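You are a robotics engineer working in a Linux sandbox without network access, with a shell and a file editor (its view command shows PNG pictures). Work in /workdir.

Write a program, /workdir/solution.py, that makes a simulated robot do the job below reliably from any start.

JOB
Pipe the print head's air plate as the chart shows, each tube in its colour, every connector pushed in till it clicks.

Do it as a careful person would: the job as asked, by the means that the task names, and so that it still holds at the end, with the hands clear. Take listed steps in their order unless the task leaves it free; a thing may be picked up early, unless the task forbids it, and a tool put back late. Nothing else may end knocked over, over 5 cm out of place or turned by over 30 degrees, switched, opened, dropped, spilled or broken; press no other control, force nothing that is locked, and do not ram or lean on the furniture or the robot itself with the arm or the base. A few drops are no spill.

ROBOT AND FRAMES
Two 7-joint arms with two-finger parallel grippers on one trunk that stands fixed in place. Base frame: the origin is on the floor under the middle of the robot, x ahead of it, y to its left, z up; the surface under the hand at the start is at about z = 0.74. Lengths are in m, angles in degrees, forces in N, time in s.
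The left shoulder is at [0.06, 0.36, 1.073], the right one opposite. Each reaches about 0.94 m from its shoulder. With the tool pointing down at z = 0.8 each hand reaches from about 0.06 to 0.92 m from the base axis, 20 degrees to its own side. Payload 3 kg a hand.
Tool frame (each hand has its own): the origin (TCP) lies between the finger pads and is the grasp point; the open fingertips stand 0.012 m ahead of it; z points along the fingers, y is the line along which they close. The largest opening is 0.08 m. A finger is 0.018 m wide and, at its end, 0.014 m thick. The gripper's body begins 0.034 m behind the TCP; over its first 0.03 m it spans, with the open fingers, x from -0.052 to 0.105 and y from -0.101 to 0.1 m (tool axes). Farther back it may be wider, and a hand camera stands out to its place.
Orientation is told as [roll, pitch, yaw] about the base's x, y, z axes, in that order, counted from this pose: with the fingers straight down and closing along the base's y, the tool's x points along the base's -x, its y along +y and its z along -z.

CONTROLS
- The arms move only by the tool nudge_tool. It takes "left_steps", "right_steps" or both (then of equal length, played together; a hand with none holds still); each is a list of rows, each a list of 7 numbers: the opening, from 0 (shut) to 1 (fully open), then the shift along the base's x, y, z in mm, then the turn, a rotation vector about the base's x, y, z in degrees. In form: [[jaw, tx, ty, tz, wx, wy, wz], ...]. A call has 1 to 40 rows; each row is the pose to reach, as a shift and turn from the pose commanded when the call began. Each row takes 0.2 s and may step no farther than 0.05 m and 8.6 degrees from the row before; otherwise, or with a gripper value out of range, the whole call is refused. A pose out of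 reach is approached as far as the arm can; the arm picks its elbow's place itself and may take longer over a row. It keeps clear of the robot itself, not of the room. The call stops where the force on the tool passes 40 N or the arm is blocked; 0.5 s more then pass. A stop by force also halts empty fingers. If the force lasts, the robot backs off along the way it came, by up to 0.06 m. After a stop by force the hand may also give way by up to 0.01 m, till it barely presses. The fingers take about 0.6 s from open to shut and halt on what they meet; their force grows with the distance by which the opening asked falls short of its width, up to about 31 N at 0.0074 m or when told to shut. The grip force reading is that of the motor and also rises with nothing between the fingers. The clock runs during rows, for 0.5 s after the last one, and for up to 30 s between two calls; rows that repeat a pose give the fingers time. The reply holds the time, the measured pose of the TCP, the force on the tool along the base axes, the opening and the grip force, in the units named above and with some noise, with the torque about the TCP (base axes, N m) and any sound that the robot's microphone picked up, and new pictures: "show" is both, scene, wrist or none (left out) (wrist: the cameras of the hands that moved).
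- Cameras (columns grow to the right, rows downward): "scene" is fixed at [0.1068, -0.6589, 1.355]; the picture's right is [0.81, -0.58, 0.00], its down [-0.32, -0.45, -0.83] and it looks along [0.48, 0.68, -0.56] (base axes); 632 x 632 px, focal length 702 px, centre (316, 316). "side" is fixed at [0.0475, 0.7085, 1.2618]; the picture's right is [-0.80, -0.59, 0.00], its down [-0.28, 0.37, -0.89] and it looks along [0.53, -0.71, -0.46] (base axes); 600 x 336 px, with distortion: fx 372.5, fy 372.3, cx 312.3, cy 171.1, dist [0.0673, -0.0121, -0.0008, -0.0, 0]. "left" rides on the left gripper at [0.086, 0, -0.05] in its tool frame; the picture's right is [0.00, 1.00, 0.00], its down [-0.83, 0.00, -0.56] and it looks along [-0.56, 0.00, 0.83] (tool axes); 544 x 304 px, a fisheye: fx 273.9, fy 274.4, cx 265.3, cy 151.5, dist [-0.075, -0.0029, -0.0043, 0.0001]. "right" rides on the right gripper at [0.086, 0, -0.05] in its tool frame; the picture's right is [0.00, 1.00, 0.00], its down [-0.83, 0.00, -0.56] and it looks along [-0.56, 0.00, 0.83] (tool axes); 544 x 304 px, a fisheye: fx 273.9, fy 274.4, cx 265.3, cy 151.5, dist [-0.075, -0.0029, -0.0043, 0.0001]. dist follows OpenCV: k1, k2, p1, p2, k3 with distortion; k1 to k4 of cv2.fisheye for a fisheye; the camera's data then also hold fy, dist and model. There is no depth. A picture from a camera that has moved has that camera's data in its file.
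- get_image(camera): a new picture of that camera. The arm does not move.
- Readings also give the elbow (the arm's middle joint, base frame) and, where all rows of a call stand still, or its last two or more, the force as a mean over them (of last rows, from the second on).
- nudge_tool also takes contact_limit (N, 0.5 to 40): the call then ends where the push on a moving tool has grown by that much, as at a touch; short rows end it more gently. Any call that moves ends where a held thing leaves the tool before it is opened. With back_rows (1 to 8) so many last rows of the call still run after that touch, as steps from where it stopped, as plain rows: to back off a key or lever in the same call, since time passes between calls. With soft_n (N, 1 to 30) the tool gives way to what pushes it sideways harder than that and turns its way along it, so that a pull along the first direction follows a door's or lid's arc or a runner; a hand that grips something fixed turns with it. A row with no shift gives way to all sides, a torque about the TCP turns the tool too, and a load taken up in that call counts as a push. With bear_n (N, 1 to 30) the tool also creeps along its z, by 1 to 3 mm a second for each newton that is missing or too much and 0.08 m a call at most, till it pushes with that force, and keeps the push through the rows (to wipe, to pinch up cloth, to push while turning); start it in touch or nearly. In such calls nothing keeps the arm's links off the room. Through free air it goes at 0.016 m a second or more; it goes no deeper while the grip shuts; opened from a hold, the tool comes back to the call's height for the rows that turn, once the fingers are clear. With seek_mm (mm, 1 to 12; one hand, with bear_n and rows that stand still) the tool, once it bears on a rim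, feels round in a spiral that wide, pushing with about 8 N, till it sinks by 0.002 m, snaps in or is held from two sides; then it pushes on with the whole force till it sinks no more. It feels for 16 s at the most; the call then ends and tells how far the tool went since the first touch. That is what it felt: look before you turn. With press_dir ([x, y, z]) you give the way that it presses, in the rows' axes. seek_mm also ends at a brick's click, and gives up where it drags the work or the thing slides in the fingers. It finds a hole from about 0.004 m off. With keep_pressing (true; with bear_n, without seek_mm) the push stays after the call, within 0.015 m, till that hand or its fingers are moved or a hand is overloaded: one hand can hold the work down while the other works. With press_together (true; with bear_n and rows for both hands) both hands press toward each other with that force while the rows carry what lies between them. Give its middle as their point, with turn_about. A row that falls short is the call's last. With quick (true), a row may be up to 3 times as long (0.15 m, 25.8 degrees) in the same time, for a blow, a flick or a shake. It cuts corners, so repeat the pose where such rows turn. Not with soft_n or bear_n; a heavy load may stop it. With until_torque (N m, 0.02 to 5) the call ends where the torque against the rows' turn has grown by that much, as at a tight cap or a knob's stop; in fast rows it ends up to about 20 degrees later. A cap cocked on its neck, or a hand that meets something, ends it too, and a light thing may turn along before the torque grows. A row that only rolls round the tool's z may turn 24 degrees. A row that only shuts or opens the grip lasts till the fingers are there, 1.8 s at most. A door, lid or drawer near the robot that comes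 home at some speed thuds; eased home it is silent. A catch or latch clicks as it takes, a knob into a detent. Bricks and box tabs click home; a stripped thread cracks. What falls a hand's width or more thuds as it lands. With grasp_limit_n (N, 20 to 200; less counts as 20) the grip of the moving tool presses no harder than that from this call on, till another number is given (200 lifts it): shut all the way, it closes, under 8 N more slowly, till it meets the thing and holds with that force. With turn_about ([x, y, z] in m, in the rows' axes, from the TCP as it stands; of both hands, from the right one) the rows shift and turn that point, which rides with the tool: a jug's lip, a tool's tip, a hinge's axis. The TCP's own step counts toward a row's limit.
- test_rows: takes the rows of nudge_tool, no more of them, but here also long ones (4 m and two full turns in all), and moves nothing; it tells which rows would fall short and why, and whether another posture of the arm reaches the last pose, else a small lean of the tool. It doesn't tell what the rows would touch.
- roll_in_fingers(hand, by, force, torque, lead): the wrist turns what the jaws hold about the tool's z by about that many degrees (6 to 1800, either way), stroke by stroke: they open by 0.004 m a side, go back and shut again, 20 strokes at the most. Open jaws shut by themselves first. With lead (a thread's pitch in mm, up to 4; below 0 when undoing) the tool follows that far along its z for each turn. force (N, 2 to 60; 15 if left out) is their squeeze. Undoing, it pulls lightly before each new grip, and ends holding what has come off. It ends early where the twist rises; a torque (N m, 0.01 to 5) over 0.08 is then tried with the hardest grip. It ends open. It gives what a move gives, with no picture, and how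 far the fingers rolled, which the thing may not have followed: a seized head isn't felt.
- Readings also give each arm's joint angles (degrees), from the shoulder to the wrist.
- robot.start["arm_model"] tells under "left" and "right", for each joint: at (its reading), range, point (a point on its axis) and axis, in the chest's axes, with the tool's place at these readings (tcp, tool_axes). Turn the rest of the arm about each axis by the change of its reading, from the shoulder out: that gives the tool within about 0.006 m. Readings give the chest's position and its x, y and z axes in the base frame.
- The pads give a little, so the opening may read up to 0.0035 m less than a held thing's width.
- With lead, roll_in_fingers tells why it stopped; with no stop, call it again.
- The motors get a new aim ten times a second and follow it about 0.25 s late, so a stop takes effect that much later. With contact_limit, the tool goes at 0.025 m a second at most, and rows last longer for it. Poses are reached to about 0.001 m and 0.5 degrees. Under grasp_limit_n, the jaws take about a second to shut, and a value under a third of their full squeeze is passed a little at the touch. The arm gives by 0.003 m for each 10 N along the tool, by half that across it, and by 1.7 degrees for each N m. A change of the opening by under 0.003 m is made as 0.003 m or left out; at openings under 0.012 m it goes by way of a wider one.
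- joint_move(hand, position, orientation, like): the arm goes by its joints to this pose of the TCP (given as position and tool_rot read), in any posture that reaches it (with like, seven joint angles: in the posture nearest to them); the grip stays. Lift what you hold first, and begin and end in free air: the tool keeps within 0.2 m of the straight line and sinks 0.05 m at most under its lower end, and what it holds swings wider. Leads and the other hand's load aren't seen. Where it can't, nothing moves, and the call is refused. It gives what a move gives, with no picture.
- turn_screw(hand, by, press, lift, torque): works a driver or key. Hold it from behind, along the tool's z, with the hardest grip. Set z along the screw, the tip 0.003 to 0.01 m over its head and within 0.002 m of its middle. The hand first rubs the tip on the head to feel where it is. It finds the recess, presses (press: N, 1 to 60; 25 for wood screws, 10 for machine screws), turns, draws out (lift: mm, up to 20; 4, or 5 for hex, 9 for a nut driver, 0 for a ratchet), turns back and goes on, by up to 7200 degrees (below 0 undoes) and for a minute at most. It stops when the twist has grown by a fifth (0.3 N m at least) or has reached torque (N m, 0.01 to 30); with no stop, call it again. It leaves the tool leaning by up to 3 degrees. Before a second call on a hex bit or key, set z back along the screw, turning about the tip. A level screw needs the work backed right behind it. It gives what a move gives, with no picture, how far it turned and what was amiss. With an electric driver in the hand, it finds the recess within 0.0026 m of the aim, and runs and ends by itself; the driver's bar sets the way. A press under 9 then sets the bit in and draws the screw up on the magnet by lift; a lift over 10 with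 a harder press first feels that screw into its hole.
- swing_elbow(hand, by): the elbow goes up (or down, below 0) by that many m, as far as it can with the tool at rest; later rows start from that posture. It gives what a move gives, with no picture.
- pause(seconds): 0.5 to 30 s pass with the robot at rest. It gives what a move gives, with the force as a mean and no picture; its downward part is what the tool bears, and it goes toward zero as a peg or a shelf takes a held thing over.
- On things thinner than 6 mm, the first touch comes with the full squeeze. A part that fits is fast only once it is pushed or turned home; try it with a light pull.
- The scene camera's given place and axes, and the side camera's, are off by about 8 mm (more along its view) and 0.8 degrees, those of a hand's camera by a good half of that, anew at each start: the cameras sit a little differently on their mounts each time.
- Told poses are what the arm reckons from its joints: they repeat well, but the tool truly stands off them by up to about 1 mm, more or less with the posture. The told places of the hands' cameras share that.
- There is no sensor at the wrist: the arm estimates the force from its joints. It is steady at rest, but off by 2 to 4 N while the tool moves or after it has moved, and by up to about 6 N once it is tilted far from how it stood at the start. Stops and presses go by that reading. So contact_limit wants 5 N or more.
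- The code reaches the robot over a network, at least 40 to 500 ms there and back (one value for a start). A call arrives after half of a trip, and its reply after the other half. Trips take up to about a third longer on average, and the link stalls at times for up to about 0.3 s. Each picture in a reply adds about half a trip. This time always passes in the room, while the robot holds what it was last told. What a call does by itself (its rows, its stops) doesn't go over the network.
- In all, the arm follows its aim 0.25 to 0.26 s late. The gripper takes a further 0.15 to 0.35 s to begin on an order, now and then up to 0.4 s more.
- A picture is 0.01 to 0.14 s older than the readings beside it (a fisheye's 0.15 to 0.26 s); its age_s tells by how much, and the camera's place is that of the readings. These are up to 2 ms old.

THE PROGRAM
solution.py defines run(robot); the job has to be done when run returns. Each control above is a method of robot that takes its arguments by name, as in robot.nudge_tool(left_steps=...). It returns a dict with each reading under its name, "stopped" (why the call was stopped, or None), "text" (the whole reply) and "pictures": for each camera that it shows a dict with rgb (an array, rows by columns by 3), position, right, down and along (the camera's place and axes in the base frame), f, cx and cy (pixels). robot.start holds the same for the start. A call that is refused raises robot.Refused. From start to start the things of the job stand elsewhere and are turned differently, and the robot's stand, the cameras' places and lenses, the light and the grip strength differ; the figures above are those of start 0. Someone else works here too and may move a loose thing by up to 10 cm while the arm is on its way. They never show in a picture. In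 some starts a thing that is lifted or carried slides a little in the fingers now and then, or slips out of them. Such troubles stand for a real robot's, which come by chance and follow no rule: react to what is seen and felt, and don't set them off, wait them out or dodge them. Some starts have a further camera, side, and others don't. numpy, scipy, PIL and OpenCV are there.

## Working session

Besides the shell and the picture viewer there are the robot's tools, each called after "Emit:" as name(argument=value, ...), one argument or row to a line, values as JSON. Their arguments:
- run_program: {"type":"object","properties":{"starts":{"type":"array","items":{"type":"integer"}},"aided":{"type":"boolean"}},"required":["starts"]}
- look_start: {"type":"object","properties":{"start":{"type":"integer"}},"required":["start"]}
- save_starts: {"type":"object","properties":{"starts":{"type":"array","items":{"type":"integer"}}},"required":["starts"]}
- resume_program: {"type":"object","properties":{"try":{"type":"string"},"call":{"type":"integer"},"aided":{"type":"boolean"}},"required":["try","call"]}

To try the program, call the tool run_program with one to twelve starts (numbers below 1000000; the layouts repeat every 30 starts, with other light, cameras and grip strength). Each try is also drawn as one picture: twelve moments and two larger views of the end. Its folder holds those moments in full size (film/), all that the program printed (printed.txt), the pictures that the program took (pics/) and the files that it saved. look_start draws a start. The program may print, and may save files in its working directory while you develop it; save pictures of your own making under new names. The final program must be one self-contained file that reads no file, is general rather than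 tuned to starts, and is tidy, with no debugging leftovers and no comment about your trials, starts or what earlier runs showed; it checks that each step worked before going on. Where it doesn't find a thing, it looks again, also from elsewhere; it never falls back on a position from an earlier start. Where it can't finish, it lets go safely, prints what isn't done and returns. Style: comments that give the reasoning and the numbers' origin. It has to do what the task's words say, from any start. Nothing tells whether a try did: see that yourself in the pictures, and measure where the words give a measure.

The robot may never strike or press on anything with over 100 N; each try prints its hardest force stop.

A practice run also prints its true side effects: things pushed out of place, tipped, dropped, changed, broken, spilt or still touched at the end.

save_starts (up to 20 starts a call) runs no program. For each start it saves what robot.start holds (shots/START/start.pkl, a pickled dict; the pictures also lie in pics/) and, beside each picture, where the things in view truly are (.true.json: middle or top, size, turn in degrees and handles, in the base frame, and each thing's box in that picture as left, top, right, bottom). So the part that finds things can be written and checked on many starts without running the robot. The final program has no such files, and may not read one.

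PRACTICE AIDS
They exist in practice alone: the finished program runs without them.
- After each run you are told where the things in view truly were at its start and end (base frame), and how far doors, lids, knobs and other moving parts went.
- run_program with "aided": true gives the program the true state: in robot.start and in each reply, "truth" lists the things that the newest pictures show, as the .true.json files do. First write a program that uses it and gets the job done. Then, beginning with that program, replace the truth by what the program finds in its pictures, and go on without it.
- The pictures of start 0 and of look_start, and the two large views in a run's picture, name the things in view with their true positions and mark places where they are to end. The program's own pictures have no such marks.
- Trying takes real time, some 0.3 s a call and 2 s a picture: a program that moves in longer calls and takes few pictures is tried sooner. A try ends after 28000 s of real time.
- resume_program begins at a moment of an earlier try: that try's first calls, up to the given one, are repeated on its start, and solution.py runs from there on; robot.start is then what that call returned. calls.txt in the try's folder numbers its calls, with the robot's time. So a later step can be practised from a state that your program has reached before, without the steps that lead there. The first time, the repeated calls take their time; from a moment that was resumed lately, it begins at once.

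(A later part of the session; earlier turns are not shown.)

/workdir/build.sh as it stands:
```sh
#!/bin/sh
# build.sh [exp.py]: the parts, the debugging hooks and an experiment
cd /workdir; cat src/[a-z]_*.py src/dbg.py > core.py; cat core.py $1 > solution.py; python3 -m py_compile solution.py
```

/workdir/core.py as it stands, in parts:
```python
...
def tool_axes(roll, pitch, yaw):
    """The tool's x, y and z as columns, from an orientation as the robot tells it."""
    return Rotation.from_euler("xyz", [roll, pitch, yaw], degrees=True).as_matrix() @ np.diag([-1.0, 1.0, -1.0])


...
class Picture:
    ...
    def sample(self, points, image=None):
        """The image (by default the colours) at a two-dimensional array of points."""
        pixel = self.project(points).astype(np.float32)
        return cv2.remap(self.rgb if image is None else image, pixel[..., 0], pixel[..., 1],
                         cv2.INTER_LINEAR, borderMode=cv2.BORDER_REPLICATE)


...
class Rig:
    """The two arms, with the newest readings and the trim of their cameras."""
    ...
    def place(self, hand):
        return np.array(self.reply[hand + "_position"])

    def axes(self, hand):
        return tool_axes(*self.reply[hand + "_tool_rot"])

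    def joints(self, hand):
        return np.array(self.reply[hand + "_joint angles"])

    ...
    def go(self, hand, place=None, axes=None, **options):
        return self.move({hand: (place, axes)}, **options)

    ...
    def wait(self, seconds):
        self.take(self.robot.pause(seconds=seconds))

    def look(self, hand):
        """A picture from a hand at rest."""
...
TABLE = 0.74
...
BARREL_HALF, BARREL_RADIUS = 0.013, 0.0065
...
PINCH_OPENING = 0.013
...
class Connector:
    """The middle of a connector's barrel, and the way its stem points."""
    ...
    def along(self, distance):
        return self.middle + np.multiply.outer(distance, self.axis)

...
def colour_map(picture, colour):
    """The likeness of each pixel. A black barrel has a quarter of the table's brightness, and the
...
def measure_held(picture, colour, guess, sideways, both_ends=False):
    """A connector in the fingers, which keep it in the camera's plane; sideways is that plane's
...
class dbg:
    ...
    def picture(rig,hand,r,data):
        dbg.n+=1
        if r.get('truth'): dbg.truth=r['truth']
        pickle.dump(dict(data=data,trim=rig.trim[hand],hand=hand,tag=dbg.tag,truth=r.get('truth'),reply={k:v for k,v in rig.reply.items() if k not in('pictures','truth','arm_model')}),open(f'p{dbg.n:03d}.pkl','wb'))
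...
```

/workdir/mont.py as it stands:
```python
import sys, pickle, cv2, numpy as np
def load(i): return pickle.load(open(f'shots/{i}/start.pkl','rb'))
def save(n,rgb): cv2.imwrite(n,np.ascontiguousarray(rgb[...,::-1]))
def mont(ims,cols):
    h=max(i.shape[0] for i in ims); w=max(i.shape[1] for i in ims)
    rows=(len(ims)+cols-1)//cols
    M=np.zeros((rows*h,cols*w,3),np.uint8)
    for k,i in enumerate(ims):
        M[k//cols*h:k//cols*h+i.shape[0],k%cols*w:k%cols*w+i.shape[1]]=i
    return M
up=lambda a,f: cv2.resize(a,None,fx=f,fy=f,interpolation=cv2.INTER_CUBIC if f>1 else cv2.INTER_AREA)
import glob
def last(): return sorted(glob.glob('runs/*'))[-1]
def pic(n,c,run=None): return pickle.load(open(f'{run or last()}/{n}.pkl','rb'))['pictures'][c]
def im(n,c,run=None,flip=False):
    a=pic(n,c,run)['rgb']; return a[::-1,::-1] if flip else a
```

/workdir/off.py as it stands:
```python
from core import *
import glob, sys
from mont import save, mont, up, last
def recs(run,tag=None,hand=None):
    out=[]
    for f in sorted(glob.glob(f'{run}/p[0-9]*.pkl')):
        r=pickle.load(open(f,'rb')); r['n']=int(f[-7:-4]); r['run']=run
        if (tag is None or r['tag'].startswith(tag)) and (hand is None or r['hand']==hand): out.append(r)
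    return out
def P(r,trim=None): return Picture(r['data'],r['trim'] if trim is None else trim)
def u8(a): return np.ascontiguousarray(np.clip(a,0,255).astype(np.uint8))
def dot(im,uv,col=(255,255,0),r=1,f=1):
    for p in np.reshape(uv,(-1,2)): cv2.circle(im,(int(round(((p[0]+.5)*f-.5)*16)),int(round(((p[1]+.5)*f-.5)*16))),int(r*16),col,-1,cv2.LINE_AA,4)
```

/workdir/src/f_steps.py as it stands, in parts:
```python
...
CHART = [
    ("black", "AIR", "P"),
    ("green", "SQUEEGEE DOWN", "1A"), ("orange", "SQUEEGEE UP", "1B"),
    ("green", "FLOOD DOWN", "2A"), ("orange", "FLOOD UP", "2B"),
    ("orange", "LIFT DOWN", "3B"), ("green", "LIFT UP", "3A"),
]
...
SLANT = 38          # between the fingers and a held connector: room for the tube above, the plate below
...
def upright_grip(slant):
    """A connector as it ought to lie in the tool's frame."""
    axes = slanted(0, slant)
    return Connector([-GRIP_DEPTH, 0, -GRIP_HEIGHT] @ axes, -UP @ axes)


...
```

```bash
cd /workdir; cp solution.py final_051.py; for d in runs/051_start*; do echo "${d##*start}: $(tr '\n' ';' < $d/printed.txt | cut -c1-120)"; done; ls runs/051_start111 runs/051_start111/film | tr '\n' ' '; ls runs/051_start104/pics | wc -l; ls runs/051_start104/pics | head -5; cat vend.py; python3 - <<'E'
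import re
for s in (104,110,111):
    L=[l.split() for l in open(f'/workdir/runs/051_start{s}/calls.txt')]
    print(s,''.join({'nudge_tool':'.','get_image':'i','pause':'P','joint_move':'J','swing_elbow':'E'}.get(l[3],'?') for l in L if len(l)>3))
E
```

```text
102: 
104: 
107: 
110: 
111: SQUEEGEE UP to 1B: a move was stopped: stopped in row 1 (left hand): the force on the tool passed its limit at 61 N (the
91: 
92: 
93: 
94: 
96: 
98: 
99: 
runs/051_start111: calls.txt film film.png pics printed.txt solution.py  runs/051_start111/film: 00_0s.png 01_49s.png 02_91s.png 03_154s.png 04_223s.png 05_361s.png 06_515s.png 07_757s.png 08_896s.png 09_1107s.png 10_1294s.png 11_1538s.png 536
000_left.json
000_left.png
000_right.json
000_right.png
000_scene.json
import cv2,glob,sys,json,pickle,numpy as np
# end pictures of a run, cropped round the plate
ims=[]
for d in sorted(glob.glob(f'runs/{sys.argv[1]}_start*')):
    im=cv2.imread(sorted(glob.glob(d+'/s*_end.png'))[-1]); c=json.load(open(sorted(f for f in glob.glob(d+'/pics/*scene.json'))[-1]))
    m=pickle.load(open(d+'/cal.pkl','rb'))[0]+[0,0,.02]-np.array(c['position']); z=m@c['along']; cx,cy=int(c['cx']+c['f']*(m@c['right'])/z),int(c['cy']+c['f']*(m@c['down'])/z)
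    w=int(c['f']*.21/z); k=np.pad(im,((300,300),(300,300),(0,0)))[cy+300-int(w*.8):cy+300+int(w*.8),cx+300-w:cx+300+w]
    k=cv2.resize(k,(410,328),interpolation=cv2.INTER_CUBIC); cv2.putText(k,d[5:],(3,15),0,.5,(0,255,255),1); ims.append(k)
while len(ims)%4: ims.append(ims[0]*0)
cv2.imwrite('v/a.png',np.vstack([np.hstack(ims[i:i+4]) for i in range(0,len(ims),4)]))
104 ..i.i.i.i.i..i.i.i..J.J.i....i........P.i.i...i...i.i...i...i.i...i...i.i...i...i.i...i...i.i.................P.i.i...i...i.i...i...i.i...i...i.i...i...i.i...i....J..i.i...........P....J.i....i........P.i.i...i...i.i...i...i.i...i...i.i...i...i.i...........P.i.i...i...i.i...i...i.i...i...i.i...i...i.i...i....J.E.i.i...........P....J.i....i........P.i.i...i...i.i...i...i.i...i...i.i...i...i.i...i...i.i...........P.i.i...i...i.i...i...i.i...i...i.i...i....J.E.i.i..........P....J.i....i........P.i.i...i...i.i...i...i.i...i...i.i...i...i.i...i...i.i...........P.i.i...i...i.i...i...i.i...i...i.i...i...i.i...i.....E.i.i................P....J.i..i....i...........i.i.i.i..............P.i.i...i...i.i...i...i.i...i...i.i...i...i.i...........P.i.i...i...i.i...i...i.i...i...i.i...i....J.E.i.i..........P....J.i..i....i...........i.i.i.i.i.i.i.i..............P.i.i...i...i.i...i...i.i...i...i.i...i...i.i...i...i.i...........P.i.i...i...i.i...i...i.i...i...i.i...i....J.E.i.i..........P....J.i..i....i...........i.i.i.i...........J...P.i.i...i...i.i...i...i.i...i...i.i...i...i.i...i...i.i...........P.i.i...i...i.i...i...i.i...i...i.i...i...i.i...i....J.E.i.i..........P....J
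110 .J.i.i.i.i.i..i.i.i..J..i....i........P.i.i...i...i.i...i...i.i...i...i.i...i...i.i...i...i.i..........P.i.i...i......i.i...........P......i....i........P.i.i...i...i.i...i...i.i...........P.i.i...i....J..i.i..................P.....i....i........P.i.i...i...i.i...........P.i.i...i......i.i................P....J.i....i........P.i.i...i...i.i.......................P.i.i...i......i.i..........P.....i..i....i...........i.i.i.i..............P.i.i...i...i.i...i...i.i...i...i.i...........P.i.i...i....J..i.i..........P.....i..i....i...........i.i.i.i...........J...P.i.i...i...i.i...........P.i.i...i....J..i.i..........P.....i..i....i...........i.i.i.i..............P.i.i...i...i.i..................P.i.i...i...i.i...i...i.i...i...i.i...i....J..i.i..........P....
111 ..J.i.i.i.i.i..i.i.i..J..i....i........P.i.i...i...i.i..........P.i.i...i......i.i...........P......i....i........P.i.i...i...i.i...........P.i.i...i....J.E.i.i................P....J.i....i..........P.i.i...i...i.i...........P.i.i...i......i.i...............P....J.i....i........P.i.i...i...i.i...i...i.i...........P.i.i...i......i.i..........P....J.i..i....i...........i.i.i.i..............P.i.i...i...i.i...........P.i.i...i....J..i.i..........P....J.i..i....i...........i.i.i.i..............P.i.i...i...i.i...i...i.i...........P.i.i...i....J..i.i..........P....J.i..i....i...........i.i.i.i..............P.i.i...i...i.i..................P.i.i...i....J..i.i..........P....J
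```

```bash
cd /workdir && python3 - <<'E'
L=[l.split() for l in open('/workdir/runs/051_start111/calls.txt')]
s=''.join({'nudge_tool':'.','get_image':'i','pause':'P','joint_move':'J','swing_elbow':'E'}.get(l[3],'?') for l in L if len(l)>3)
i=s.index('J.i....i..........P'); print([(l[0],l[1],l[3][:4]) for l in L[i:i+20]])
E
ls runs/051_start104/pics | sed -n '9,40p' | grep png | tr '\n' ' '; cat runs/051_start104/pics/$(ls runs/051_start104/pics | grep json | sed -n 20p) | cut -c1-600
grep -B4 -A2 "passed its limit" runs/043_start39/log.txt | cut -c1-250; grep -B3 "pinched" runs/044_start39/log.txt | cut -c1-200 | head
```

```text
[('182', '417.3', 'join'), ('183', '419.5', 'nudg'), ('184', '419.8', 'get_'), ('185', '422.2', 'nudg'), ('186', '424.3', 'nudg'), ('187', '426.5', 'nudg'), ('188', '428.5', 'nudg'), ('189', '428.7', 'get_'), ('190', '431.4', 'nudg'), ('191', '434.2', 'nudg'), ('192', '435.4', 'nudg'), ('193', '437.5', 'nudg'), ('194', '440.5', 'nudg'), ('195', '441.9', 'nudg'), ('196', '443.8', 'nudg'), ('197', '444.9', 'nudg'), ('198', '449.7', 'nudg'), ('199', '453.0', 'nudg'), ('200', '457.8', 'paus'), ('201', '460.1', 'nudg')]
004_right.png 006_right.png 009_right.png 011_right.png 014_right.png 018_left.png 020_left.png 023_left.png 032_left.png 038_left.png 053_right.png 055_right.png 060_right.png 065_right.png 068_right.png 073_right.png {"position": [0.53, 0.1071, 1.0185], "right": [-0.7993, -0.4672, 0.378], "down": [0.1688, 0.4291, 0.8873], "along": [-0.5767, 0.773, -0.2642], "f": 273.9, "cx": 265.3, "cy": 151.5, "fy": 274.4, "dist": [-0.075, -0.0029, -0.0043, 0.0001], "model": "fisheye", "age_s": 0.195}
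calibrated 79 0.11 [0.529,-0.118,0.796,-0.059] [-0.4,-1.9,-4.6,6.5,-0.9,2.5] [1.4,2.1,3.8,-1.1,-1.4,-2.9]
== AIR call 23 t 45.1 real 35 l [0.46,0.36,1.12] [0,0,-90] op 0.0799 q [0,-28,0,140,0,68,-90] r [0.46,-0.2,1.12] [0,-10,90] op 0.0799 q [13,-24,5,137,13,65,-78]
  best left black 0.0 [0.358,0.261,0.744] -73.9533 0.118
  over -1.0 0.81
   call 32 61.8 STOP row 8 (left hand): the force on the tool passed its limit at 40 N (th []
  pinched call 33 t 63.6 real 50 l [0.356,0.261,0.752] [0,0,-74] op 0.0025 q [18,18,-3,167,-11,-5,-48] r [0.46,-0.2,1.12] [0,-10,90] op 0.0799 q [13,-24,4,137,13,65,-78]
  locate 43 off [-1.1,-4.7,0.0] tilt [-0.7,-2.4] 0.78 0.91 
```

```bash
cd /workdir && cat > exp.py <<'E'
def show(r,t): print(t,r['clock'],r['left_position'],r['left_tool_rot'],'F',r['left_ft_force'],'T',r['left_ft_torque'],'op',r['left_opening'],'g',r['left_grasp_force'],str(r['stopped'])[:90])
def run(robot):
    rig=Rig(robot); rig.jaw={'left':PINCH_OPENING/.08,'right':0.02/.08}
    show(rig.reply,'start'); print(rig.joints('left'))
    p=rig.place('left'); axes=rig.axes('left'); dbg.tag='a'; rig.look('left')
    rig.go('left',[*p[:2],TABLE+.009],axes,stride=.001,contact_limit=6); show(rig.reply,'down')
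    rig.look('left')
    rig.jaw['left']=0; rig.go('left',hold=3,contact_limit=40); show(rig.reply,'shut'); rig.look('left')
    rig.wait(1); show(rig.reply,'wait')
E
./build.sh exp.py
```

```text
(no output)
```

Emit:
resume_program(
  try="051_start111",
  call=190,
)

```text
start 111: the program ran to its end; ended at 439 s after 6 calls; force stops 0; side effects: air tube orange is still touched; picture: runs/052_start111/film.png
truly, at the start (base frame, m): black air tube middle [0.362, 0.268, 0.743]; black tube connector middle [0.375, 0.164, 0.746], turned 37.0 degrees; black tube connector middle [0.413, 0.177, 0.746], turned -172.0 degrees; green air tube middle [0.69, 0.299, 0.743]; green tube connector middle [0.666, 0.197, 0.746], turned 17.0 degrees; green tube connector middle [0.706, 0.196, 0.746], turned 167.0 degrees; orange air tube middle [0.577, 0.33, 0.743]; orange tube connector middle [0.533, 0.235, 0.746], turned 14.0 degrees; orange tube connector middle [0.572, 0.226, 0.746], turned 14.0 degrees; green air tube middle [0.383, -0.446, 0.743]; green tube connector middle [0.399, -0.342, 0.746], turned 9.0 degrees; green tube connector middle [0.437, -0.356, 0.746], turned 149.0 degrees; orange air tube middle [0.525, -0.44, 0.743]; orange tube connector middle [0.502, -0.338, 0.746], turned 105.0 degrees; orange tube connector middle [0.542, -0.336, 0.746], turned 21.0 degrees; green air tube middle [0.461, 0.28, 0.743]
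truly, at the end (base frame, m): black air tube middle [0.398, 0.012, 0.868]; black tube connector middle [0.454, 0.046, 0.809], turned 106.0 degrees; black tube connector middle [0.456, -0.025, 0.81], turned 125.0 degrees; green air tube middle [0.69, 0.299, 0.743]; green tube connector middle [0.666, 0.197, 0.746], turned 17.0 degrees; green tube connector middle [0.706, 0.196, 0.746], turned 167.0 degrees; orange air tube middle [0.575, 0.33, 0.743]; orange tube connector middle [0.533, 0.235, 0.746], turned 164.0 degrees; orange tube connector middle [0.572, 0.226, 0.746], turned 89.0 degrees; green air tube middle [0.383, -0.446, 0.743]; green tube connector middle [0.399, -0.342, 0.746], turned 9.0 degrees; green tube connector middle [0.437, -0.356, 0.746], turned 149.0 degrees; orange air tube middle [0.525, -0.44, 0.743]; orange tube connector middle [0.502, -0.338, 0.746], turned 105.0 degrees; orange tube connector middle [0.542, -0.336, 0.746], turned 21.0 degrees; green air tube middle [0.514, 0.024, 0.881]
start 431.4 [0.5562, 0.3485, 0.7581] [0.0, 0.0, -105.5] F [0.5, -1.6, -0.1] T [0.31, 0.16, 0.11] op 0.0129 g 0.0 None
[  -1.1   28.5    1.9  135.5   -3.1   16.  -101.9]
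down 434.5 [0.5564, 0.3485, 0.7521] [0.0, 0.0, -105.5] F [0.6, -0.1, -0.3] T [0.14, 0.14, 0.15] op 0.0129 g 0.1 stopped in row 10 (left hand): the force on the tool changed by as much as was asked; the 
shut 436.7 [0.5564, 0.3485, 0.7522] [0.0, 0.0, -105.5] F [-0.3, -0.3, 0.1] T [0.16, 0.12, 0.07] op 0.0022 g 42.1 None
wait 438.8 [0.5564, 0.3485, 0.7522] [0.0, 0.0, -105.5] F [-0.3, -0.4, 0.0] T [0.17, 0.12, 0.08] op 0.0022 g 41.8 None
```

```bash
cd /workdir && python3 - <<'E'
import cv2,glob,json,numpy as np
from mont import save,mont,up
fs=sorted(glob.glob('runs/051_start104/pics/*right.png'))
L=[l.split() for l in open('runs/051_start104/calls.txt')]
gi=[i for i,l in enumerate(L) if len(l)>3 and l[3]=='get_image']
allp=[f for f in sorted(glob.glob('runs/051_start104/pics/*.png'),key=lambda f:int(f.split('/')[-1].split('_')[0])) if not f.split('/')[-1].startswith('000')]
print(len(gi),len(allp))
s=''.join({'nudge_tool':'.','get_image':'i','pause':'P','joint_move':'J','swing_elbow':'E'}.get(l[3],'?') for l in L if len(l)>3)
held=[k for k,i in enumerate(gi) if s[i-6:i+1]=='i.i...i']
ims=[]
for k in held[11:17]+held[17:23]:
    im=cv2.imread(allp[k])[...,::-1]; ims.append(up(np.ascontiguousarray(im[:150,205:325]),1.4))
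for f in ('runs/050_start67/p279.pkl','runs/050_start67/p309.pkl','runs/050_start76/'):
    import pickle,os
    if os.path.isfile(f): ims.append(up(np.ascontiguousarray(pickle.load(open(f,'rb'))['data']['rgb'][:150,205:325]),1.4))
save('v/a.png',mont(ims,7))
E
```

```text
264 264
```

View /workdir/v/a.png

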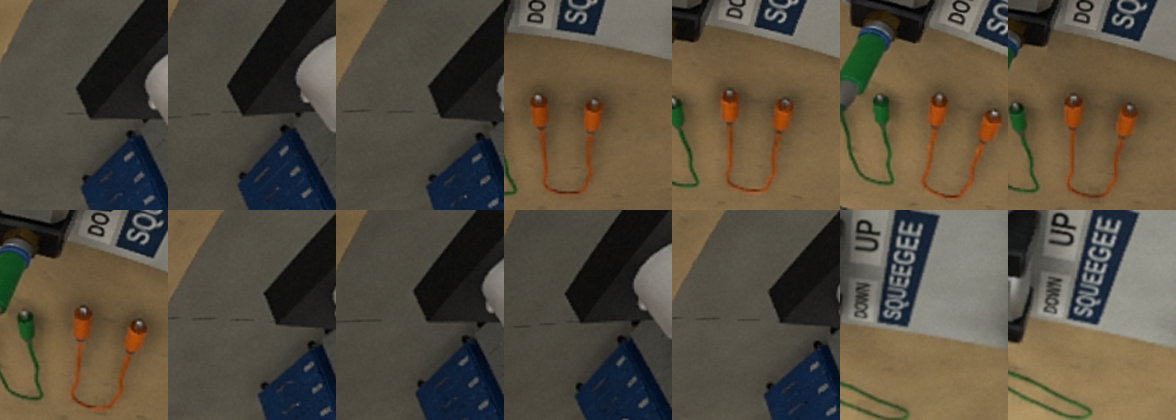

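```bash
cd /workdir && cat > t60.py <<'E'
from off import *
import json
run='runs/051_start104'
L=[l.split() for l in open(run+'/calls.txt')]
gi=[i for i,l in enumerate(L) if len(l)>3 and l[3]=='get_image']
allp=[f for f in sorted(glob.glob(run+'/pics/*.png'),key=lambda f:int(f.split('/')[-1].split('_')[0])) if not f.split('/')[-1].startswith('000')]
s=''.join({'nudge_tool':'.','get_image':'i','pause':'P','joint_move':'J','swing_elbow':'E'}.get(l[3],'?') for l in L if len(l)>3)
held=[k for k,i in enumerate(gi) if s[i-6:i+1]=='i.i...i']
def load(f):
    d=json.load(open(f[:-4]+'.json')); d['rgb']=cv2.imread(f)[...,::-1].copy(); return d
if __name__=='__main__':
    ims=[]
    for k in held[0:5]+held[10:15]+held[15:20]:
        ims.append(up(np.ascontiguousarray(load(allp[k])['rgb'][184:,215:315]),2))
    for f in ('runs/050_start67/p279.pkl','runs/050_start67/p309.pkl','runs/050_start73/p138.pkl','runs/050_start73/p164.pkl','runs/050_start73/p051.pkl'):
        r=pickle.load(open(f,'rb')); print(r['trim'].round(4)); ims.append(up(np.ascontiguousarray(r['data']['rgb'][184:,215:315]),2))
    save('v/a.png',mont(ims,10))
E
python3 t60.py; grep -h calibrated runs/050_start*/log.txt runs/046_start*/log.txt | awk '{print $5}' | tr '\n' ' '
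```

```text
[ 0.0022 -0.0047  0.0051  0.003  -0.0014  0.0054]
[ 0.0022 -0.0047  0.0051  0.003  -0.0014  0.0054]
[ 0.0005  0.0021 -0.0011  0.0023  0.011   0.01  ]
[ 0.0005  0.0021 -0.0011  0.0023  0.011   0.01  ]
[ 0.0005  0.0021 -0.0011  0.0023  0.011   0.01  ]
[5.4,-0.6,-5.9,-7.8,-1.5,-2.1] [2.2,-4.7,5.1,3.0,-1.4,5.4] [-2.4,3.1,2.7,1.1,-0.5,5.0] [-1.7,-2.0,-2.5,-1.7,-0.3,-11.1] [0.5,2.1,-1.1,2.3,11.0,10.0] [1.2,2.3,-4.7,-0.6,3.9,7.9] [-1.4,-1.0,2.1,3.8,3.9,-12.5] [-1.1,-2.3,-9.0,-2.0,0.9,4.5] [0.5,3.7,-9.8,1.4,-2.7,2.6] [-1.8,-2.0,4.9,-9.6,2.5,-8.6] [0.7,0.5,5.7,-8.6,4.7,-8.7] [1.1,-0.7,-2.6,-0.5,4.1,3.0] [0.1,-3.3,2.5,-10.0,-3.5,2.6] [1.3,3.5,11.1,-6.6,-2.9,4.3] [-5.6,0.1,0.6,-2.9,9.8,9.5] [-1.8,3.5,-1.7,-4.5,-1.3,9.2] [-2.0,0.1,-1.7,4.8,-3.3,-3.3] [2.3,1.5,-6.4,-1.4,-2.5,-8.5] [-1.5,2.3,-4.6,-3.9,4.4,0.0] [-1.2,-2.8,-6.6,0.4,0.9,0.5] [-0.3,-4.6,-6.5,-6.1,3.7,-3.4] [1.8,-0.8,10.2,-6.6,4.6,-3.3] [1.2,-1.2,4.2,-4.5,3.2,-4.3] 
```

View /workdir/v/a.png

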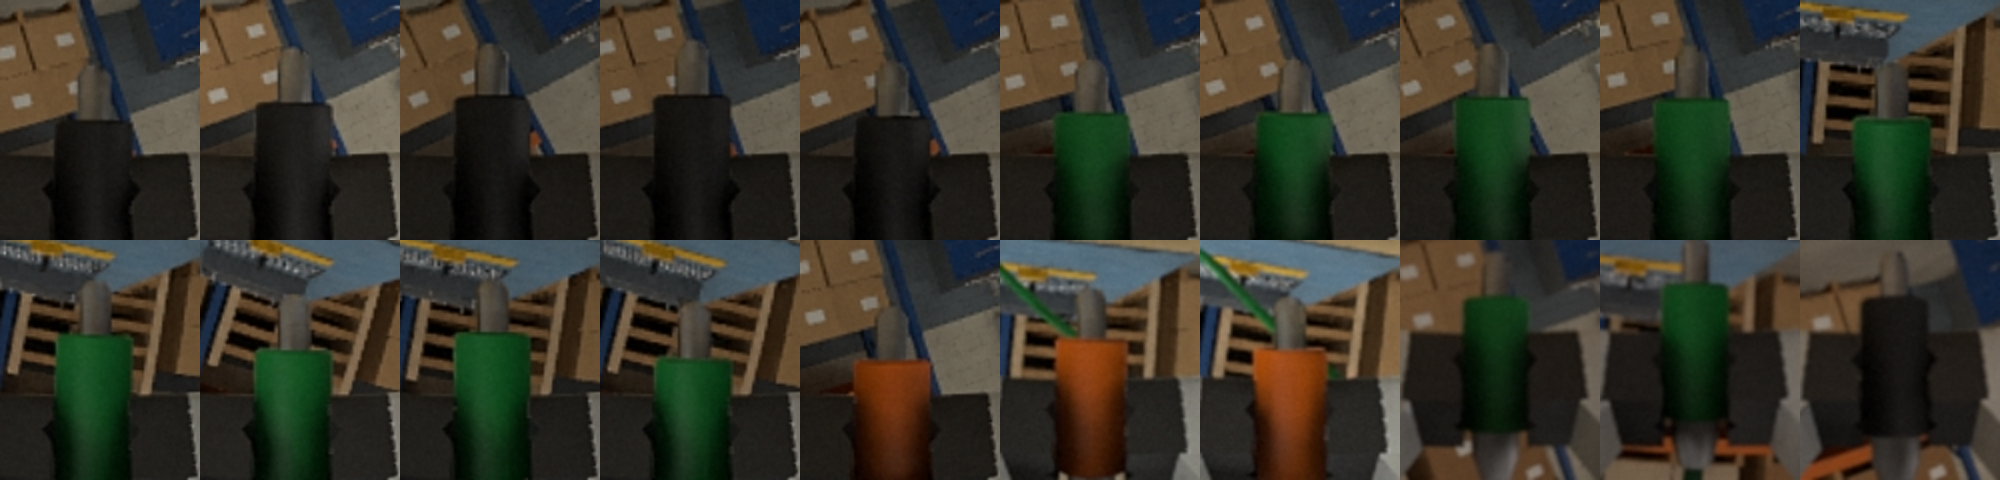

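```bash
cd /workdir && ./build.sh && cat > t61.py <<'E'
from off import *
import re
COL={t[1]:t[0] for t in CHART}
def width(picture,colour,c,sideways,a0=.008,a1=.012):
    # side edges of the barrel's free end
    offs=np.arange(-.0095,.00951,.00005)
    strip=c.along(np.linspace(a0,a1,9))[None]+offs[:,None,None]*sideways
    rgb=picture.sample(strip); like=ndimage.gaussian_filter1d(picture.sample(strip,colour_map(picture,colour)).mean(1),5)
    change=np.linalg.norm(ndimage.gaussian_filter1d(rgb.mean(1),5,axis=0,order=1),axis=1)
    change*=change==ndimage.maximum_filter1d(change,5)
    rise=np.roll(like,-18)-np.roll(like,18); near=np.abs(np.abs(offs)-BARREL_RADIUS)<.002
    l=change*np.clip(rise-.12,0,1)*near*(offs<0); r=change*np.clip(-rise-.12,0,1)*near*(offs>0)
    if min(l.max(),r.max())<=0: return None
    return offs[r.argmax()]-offs[l.argmax()],min(l.max(),r.max())
res={}
for run in sorted(glob.glob('runs/050_start*')+glob.glob('runs/046_start*')):
    marks=[(int(m.group(2)),COL[m.group(1)]) for l in open(run+'/log.txt') if (m:=re.match(r'== (.*) call (\d+)',l))]; o={}
    for f in sorted(glob.glob(f'{run}/p[0-9][0-9][0-9].pkl')):
        r=pickle.load(open(f,'rb')); n=int(f[-7:-4])
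        if r['tag'] not in('held','port') or r['hand']!='right': continue
        colour=[c for k,c in marks if k<n][-1]; pic=P(r); p,R=np.array(r['reply']['right_position']),tool_axes(*r['reply']['right_tool_rot'])
        h=upright_grip(SLANT+1); g=Connector(p+R@h.middle,R@h.axis); m=measure_held(pic,colour,g,R[:,1],True)
        if m is None: continue
        w=width(pic,colour,m,R[:,1]); key=colour+' '+r['tag']
        d=np.linalg.norm(m.along(.01)-pic.eye)
        v=np.nan if w is None else (0.013/w[0]-1)*d*1000
        res.setdefault(key,[]).append(v); o.setdefault(colour,[]).append(v)
    print(run[-2:],*[f"{c[0]} {np.nanmedian(v):.1f}/{np.nanstd(v):.1f}" for c,v in o.items()],end=' | ')
print()
for k,v in sorted(res.items()): v=np.array(v); print(k,len(v),np.isnan(v).sum(),np.nanpercentile(v,[1,10,50,90,99]).round(1))
E
python3 t61.py 2>&1 | grep -v Warn
```

```text
46 b 4.2/0.8 g 1.4/1.9 o -0.8/2.9 | 47 b 3.0/1.0 g 2.6/1.7 o -0.5/1.8 | 48 b 2.0/0.7 g 1.8/3.6 o -2.4/2.7 | 50 b 1.8/0.9 g 1.2/4.7 o 0.4/2.8 | 51 b 4.2/0.6 g 2.9/2.2 o 1.0/3.2 | 53 b 3.5/1.0 g 2.1/1.6 o 0.2/3.0 | 54 b 2.3/0.9 g 2.1/5.3 o 0.2/2.4 | 56 b 4.8/1.3 g 4.0/3.0 o -0.9/3.1 | 57 b 3.0/2.0 g 2.2/3.3 o -1.3/3.6 | 58 b 2.8/0.7 g 1.3/2.3 o -0.7/2.0 | 59 b 2.9/1.1 g 2.4/3.3 o -0.2/1.5 | 60 b 2.5/1.2 g 2.8/2.6 o -0.4/2.2 | 67 b 3.8/0.7 g 1.4/2.1 o -1.7/2.7 | 70 b 2.4/0.8 g 1.2/4.7 o 0.6/1.5 | 71 b 3.3/0.8 g 3.0/3.0 o 0.0/2.5 | 73 b 4.1/4.5 g 3.6/2.5 o 0.8/4.8 | 75 b 2.4/1.4 g 2.3/1.1 o 0.2/3.8 | 76 b 2.0/1.3 g 1.6/3.6 o 0.6/2.3 | 79 b 2.6/0.5 g 3.1/4.1 o -1.3/2.9 | 82 b 2.4/0.5 g 1.8/3.5 o 0.9/2.3 | 85 b 2.7/1.1 g 2.7/2.6 o -1.1/2.6 | 86 b 2.3/0.7 g 1.9/2.4 o -1.1/4.3 | 87 b 3.8/0.5 g 1.9/2.3 o -1.2/3.6 | 
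black held 48 0 [-4.5  1.6  3.2  4.7  6. ]
black port 92 0 [1.1 1.7 2.8 4.6 7. ]
green held 140 0 [-5.5 -0.4  2.8  4.9  6.5]
green port 273 0 [-12.1  -2.4   2.1   5.    7.8]
orange held 145 0 [-7.5 -3.4 -0.4  2.1  3.7]
orange port 274 1 [-14.2  -4.6  -0.4   2.6   4.5]
```

```bash
cd /workdir && ls && ls runs | tail -15 && ls runs/051_start91 runs/051_start91/film && wc -l src/*.py final_051.py
```

```text
__pycache__
build.sh
cal0.pkl
core.py
core_old.py
d1.py
d2.py
dry.py
e1.py
e2.py
e3.py
ed.py
exp.py
exp_base.py
final.sh
final_051.py
kin.py
lg.sh
lib0.py
lib1.py
mont.py
off.py
pics
plates.pkl
rod.py
runs
shots
solution.py
src
src_c5
src_c6
src_c7
src_c8
src_c9
st.py
start0
starts.pkl
t1.py
t10.py
t11.py
t12.py
t13.py
t14.py
t15.py
t16.py
t17.py
t18.py
t19.py
t2.py
t20.py
t21.py
t22.py
t23.py
t24.py
t25.py
t26.py
t27.py
t28.py
t29.py
t3.py
t30.py
t31.py
t32.py
t33.py
t34.py
t35.py
t4.py
t40.py
t5.py
t50.py
t51.py
t52.py
t53.py
t54.py
t55.py
t56.py
t57.py
t58.py
t59.py
t6.py
t60.py
t61.py
t7.py
t8.py
t9.py
tr.py
v
v1.py
v2.py
v3.py
v4.py
v5.py
vend.py
050_start86
050_start87
051_start102
051_start104
051_start107
051_start110
051_start111
051_start91
051_start92
051_start93
051_start94
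051_start96
051_start98
051_start99
052_start111
runs/051_start91:
calls.txt
film
film.png
pics
printed.txt
solution.py

runs/051_start91/film:
00_0s.png
01_50s.png
02_91s.png
03_150s.png
04_221s.png
05_346s.png
06_484s.png
07_709s.png
08_835s.png
09_1034s.png
10_1215s.png
11_1459s.png
   112 src/a_geom.py
   103 src/b_rig.py
   131 src/c_plate.py
   159 src/d_table.py
    50 src/dbg.py
   169 src/e_fit.py
   659 src/f_steps.py
  1295 final_051.py
  2678 total
```

```bash
cd /workdir && cat src/e_fit.py
```

```text
# ---------------------------------------------------------------- a connector in the air

class Connector:
    """The middle of a connector's barrel, and the way its stem points."""

    def __init__(self, middle, axis):
        self.middle, self.axis = np.asarray(middle, float), unit(axis)

    def along(self, distance):
        return self.middle + np.multiply.outer(distance, self.axis)

    def facing(self, picture):
        """The two directions square to the axis: across the picture, and towards the camera."""
        across = unit(np.cross(self.axis, picture.eye - self.middle))
        return across, np.cross(across, self.axis)

    def changed(self, change):
        return Connector(self.middle + change[:3], self.axis + change[3:])


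def colour_map(picture, colour):
    """The likeness of each pixel. A black barrel has a quarter of the table's brightness, and the
    metal at its ends over a half."""
    brightness = np.percentile(picture.rgb.mean(axis=-1), 70)
    if colour == "black":
        return np.clip(np.log(brightness / (picture.rgb.max(axis=-1) + 1)) / np.log(5), 0, 1).astype(np.float32)
    return likeness(picture.rgb, colour, brightness)


def spot_connector(pictures, colour, guess, reach, heights):
    """The place within reach of guess and between two heights where every picture has a barrel's patch
    of the colour, with other colours at its sides and ends. Gives the connector and its score, up to 1."""
    likes = [colour_map(picture, colour) for picture in pictures]
    for reach, step in ((reach, 0.003), (0.005, 0.001)):
        span = np.arange(-reach, reach + step / 2, step)
        places = guess.middle + np.stack(np.meshgrid(span, span, span), axis=-1).reshape(len(span) ** 2, -1, 3)
        scores = []
        for picture, like in zip(pictures, likes):
            across = guess.facing(picture)[0]

            def mean_at(alongs, acrosses):
                return np.mean([picture.sample(places + (a * guess.axis + b * across) / 1000, like)
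                                for a in alongs for b in acrosses], axis=0)

            sides = np.maximum(mean_at((-7, 0, 7), (-10,)), mean_at((-7, 0, 7), (10,)))
            fit = mean_at((-10, -4, 4, 10), (-3, 3)) - (sides + mean_at((-16, 16), (-4, 0, 4))) / 2
            scores.append(fit * picture.shows(places))
        score = (np.min(scores, axis=0) + np.mean(scores, axis=0)) / 2
        score *= (heights[0] < places[..., 2]) & (places[..., 2] < heights[1])
        guess = Connector(places.reshape(-1, 3)[score.argmax()], guess.axis)
    return guess, score.max()


def spot_tube(pictures, colour, guess):
    """Where an upright tube passes the level of guess, within 3 cm of it; or None."""
    places, ridges = level_grid(guess, 0.03, 0.0005), []
    for picture in pictures:
        like, across = colour_map(picture, colour), unit(np.cross(UP, picture.eye - guess))
        middle, *sides = (picture.sample(places + across * aside, like) for aside in (0, -0.004, 0.004))
        ridges.append(middle - np.maximum(*sides))
    score = ndimage.gaussian_filter(np.min(ridges, axis=0), 2)
    dbg.say("  tube", dbg.n, (places.reshape(-1, 3)[score.argmax()] - guess) * 1000, score.max())  #DBG
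    return places.reshape(-1, 3)[score.argmax()] if score.max() > 0.25 else None


# The sides of a connector's outline: where along the axis, the radius there, and whether it has
# the tube's colour. Stem and tube lie far from the middle, so they tell the tilt best.
SIDES = np.array([(at, BARREL_RADIUS, 1) for at in np.linspace(-0.0105, 0.0105, 12)]
                 + [(at, STEM_RADIUS, 0) for at in np.linspace(0.017, 0.0205, 5)]
                 + [(at, TUBE_RADIUS, 1) for at in np.linspace(-0.026, -0.031, 6)])


def outline(connector, picture, reference):
    """Points on the outline as a picture sees it, the way out of the connector at each, and
    whether it has the tube's colour there. reference settles which rims are on the outline."""
    across, front = connector.facing(picture)
    parts = []
    for way in (-1, 1):
        parts.append((connector.along(SIDES[:, 0]) + way * SIDES[:, 1:2] * across, way * across, SIDES[:, 2]))
        # Of an end that faces the camera, the far rim is the outline; the metal hides its middle.
        far = way * reference.axis @ (picture.eye - reference.along(way * BARREL_HALF)) > 0
        angles = np.radians([-60, -52, 52, 60] if far else [-45, -27, -9, 9, 27, 45])[:, None]
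        rim = np.sin(angles) * across + np.cos(angles) * (-front if far else front)
        end = connector.along(way * BARREL_HALF) + BARREL_RADIUS * rim
        parts.append((end, way * connector.axis, np.ones(len(end))))
    points = np.concatenate([part[0] for part in parts])
    normals = np.concatenate([np.broadcast_to(part[1], part[0].shape) for part in parts])
    return points, normals, np.concatenate([part[2] for part in parts]) > 0


def find_edges(picture, like, points, normals, coloured, reach):
    """For each point, the pixel within reach along its normal where the colour changes most.
    Gives the pixels, the normals in the picture, and whether there is an edge of the right kind."""
    pixels = picture.project(points)
    outward = picture.project(points + normals * 1e-4) - pixels
    outward /= np.linalg.norm(outward, axis=1, keepdims=True)
    steps = np.arange(-reach - 2, reach + 2.01, 0.125)
    lines = (pixels[:, None] + outward[:, None] * steps[:, None]).astype(np.float32)
    colours, likes = (cv2.remap(image, lines[..., 0], lines[..., 1], cv2.INTER_CUBIC) for image in (picture.rgb, like))
    change = np.linalg.norm(ndimage.gaussian_filter1d(colours, 5, axis=1, order=1), axis=-1)
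    # Only true peaks count, so that the slope of a stronger edge nearby is not taken for one.
    change *= change == ndimage.maximum_filter1d(change, 5, axis=1)
    leaving = likes[:, :-32] - likes[:, 32:]
    strength = change[:, 16:-16] * np.where(coloured[:, None], np.clip(leaving - 0.1, 0, 0.3), 0.3)
    found = (strength.max(axis=1) > 0.05) & picture.shows(points)
    return pixels + outward * steps[16 + strength.argmax(axis=1), None], outward, found


def fit_connector(pictures, colour, start):
    """Fits the outline to its edges in the pictures. Gives the connector and the share of its
    outline that lies within a pixel of an edge."""
    likes = [colour_map(picture, colour) for picture in pictures]
    # Connectors hang much alike, and a black one's faint edges say less about its tilt than that.
    leeway = np.array([0.01] * 3 + [0.015 if colour == "black" else 0.04] * 3)
    connector, state = start, np.zeros(6)
    for reach in (6, 4, 3, 2, 1.5):
        edges = [find_edges(picture, like, *outline(connector, picture, connector), reach)
                 for picture, like in zip(pictures, likes)]

        def misfit(state):
            moved = start.changed(leeway * state)
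            errors = [found * np.sum((picture.project(outline(moved, picture, connector)[0]) - pixels) * outward, 1)
                      for picture, (pixels, outward, found) in zip(pictures, edges)]
            return np.concatenate(errors + [0.5 * state])

        result = least_squares(misfit, state, loss="soft_l1", f_scale=0.5)
        state = result.x
        connector = start.changed(leeway * state)
    return connector, np.mean(np.concatenate([found for _, _, found in edges]) & (np.abs(result.fun[:-6]) < 1))


def fit_any_tilt(pictures, colour, start):
    """The same, also for a connector that a kink in its tube has tilted far from start."""
    best = fit_connector(pictures, colour, start)
    for tilt in (20, 45):
        if best[1] < 0.75:
            starts = (Connector(start.middle, turn(level(way) * tilt) @ start.axis) for way in range(0, 360, 45))
            best = max(best, *(fit_connector(pictures, colour, other) for other in starts), key=lambda fit: fit[1])
    return best


def measure_held(picture, colour, guess, sideways, both_ends=False):
    """A connector in the fingers, which keep it in the camera's plane; sideways is that plane's
    normal. The barrel's ends stand out against the metal: where they are gives its height, and
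    how long it looks its distance. One end will do for the height, unless both_ends are asked for."""
    front = unit(np.cross(sideways, guess.axis))
    front *= np.sign(front @ (picture.eye - guess.middle))
    alongs = np.arange(-0.03, 0.03, 0.0001)
    line = guess.along(alongs) + front * BARREL_RADIUS
    strip = line[:, None] + np.linspace(-0.0012, 0.0012, 5)[:, None] * sideways
    change = np.linalg.norm(ndimage.gaussian_filter1d(picture.sample(strip).mean(axis=1), 3, axis=0, order=1), axis=1)
    change *= (change == ndimage.maximum_filter1d(change, 5)) * picture.shows(line, margin=1)
    like = ndimage.gaussian_filter1d(picture.sample(strip, colour_map(picture, colour)).mean(axis=1), 3)
    rise, filled = np.roll(like, -9) - np.roll(like, 9), ndimage.uniform_filter1d(like, 100) > 0.45
    tops = change * np.clip(rise - 0.12, 0, 1) * np.roll(filled, -55) * (alongs < 0)
    bottoms = change * np.clip(-rise - 0.12, 0, 1) * np.roll(filled, 55) * (alongs > 0)
    # A length that is off by 2 mm stands for 7.5 mm in distance, which is all the fingers allow.
    length = alongs[None, :] - alongs[:, None]
    pairs = np.outer(tops, bottoms) * (np.abs(length - 2 * BARREL_HALF + 0.0004) < 0.002)
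    if pairs.max() > 0.25 * tops.max() * bottoms.max():
        top, bottom = np.unravel_index(pairs.argmax(), pairs.shape)
        rims = picture.eye + ((line[top] + line[bottom]) / 2 - picture.eye) * 0.0258 / length[top, bottom]
        return Connector(rims - front * BARREL_RADIUS, guess.axis)
    # The top may lie past the picture's edge, the bottom behind another tube.
    for edges, way in ((tops, 1), (bottoms, -1)):
        if not both_ends and edges.max() > 0.25 * max(tops.max(), bottoms.max()):
            return Connector(guess.along(alongs[edges.argmax()] + way * BARREL_HALF), guess.axis)
    return None
```

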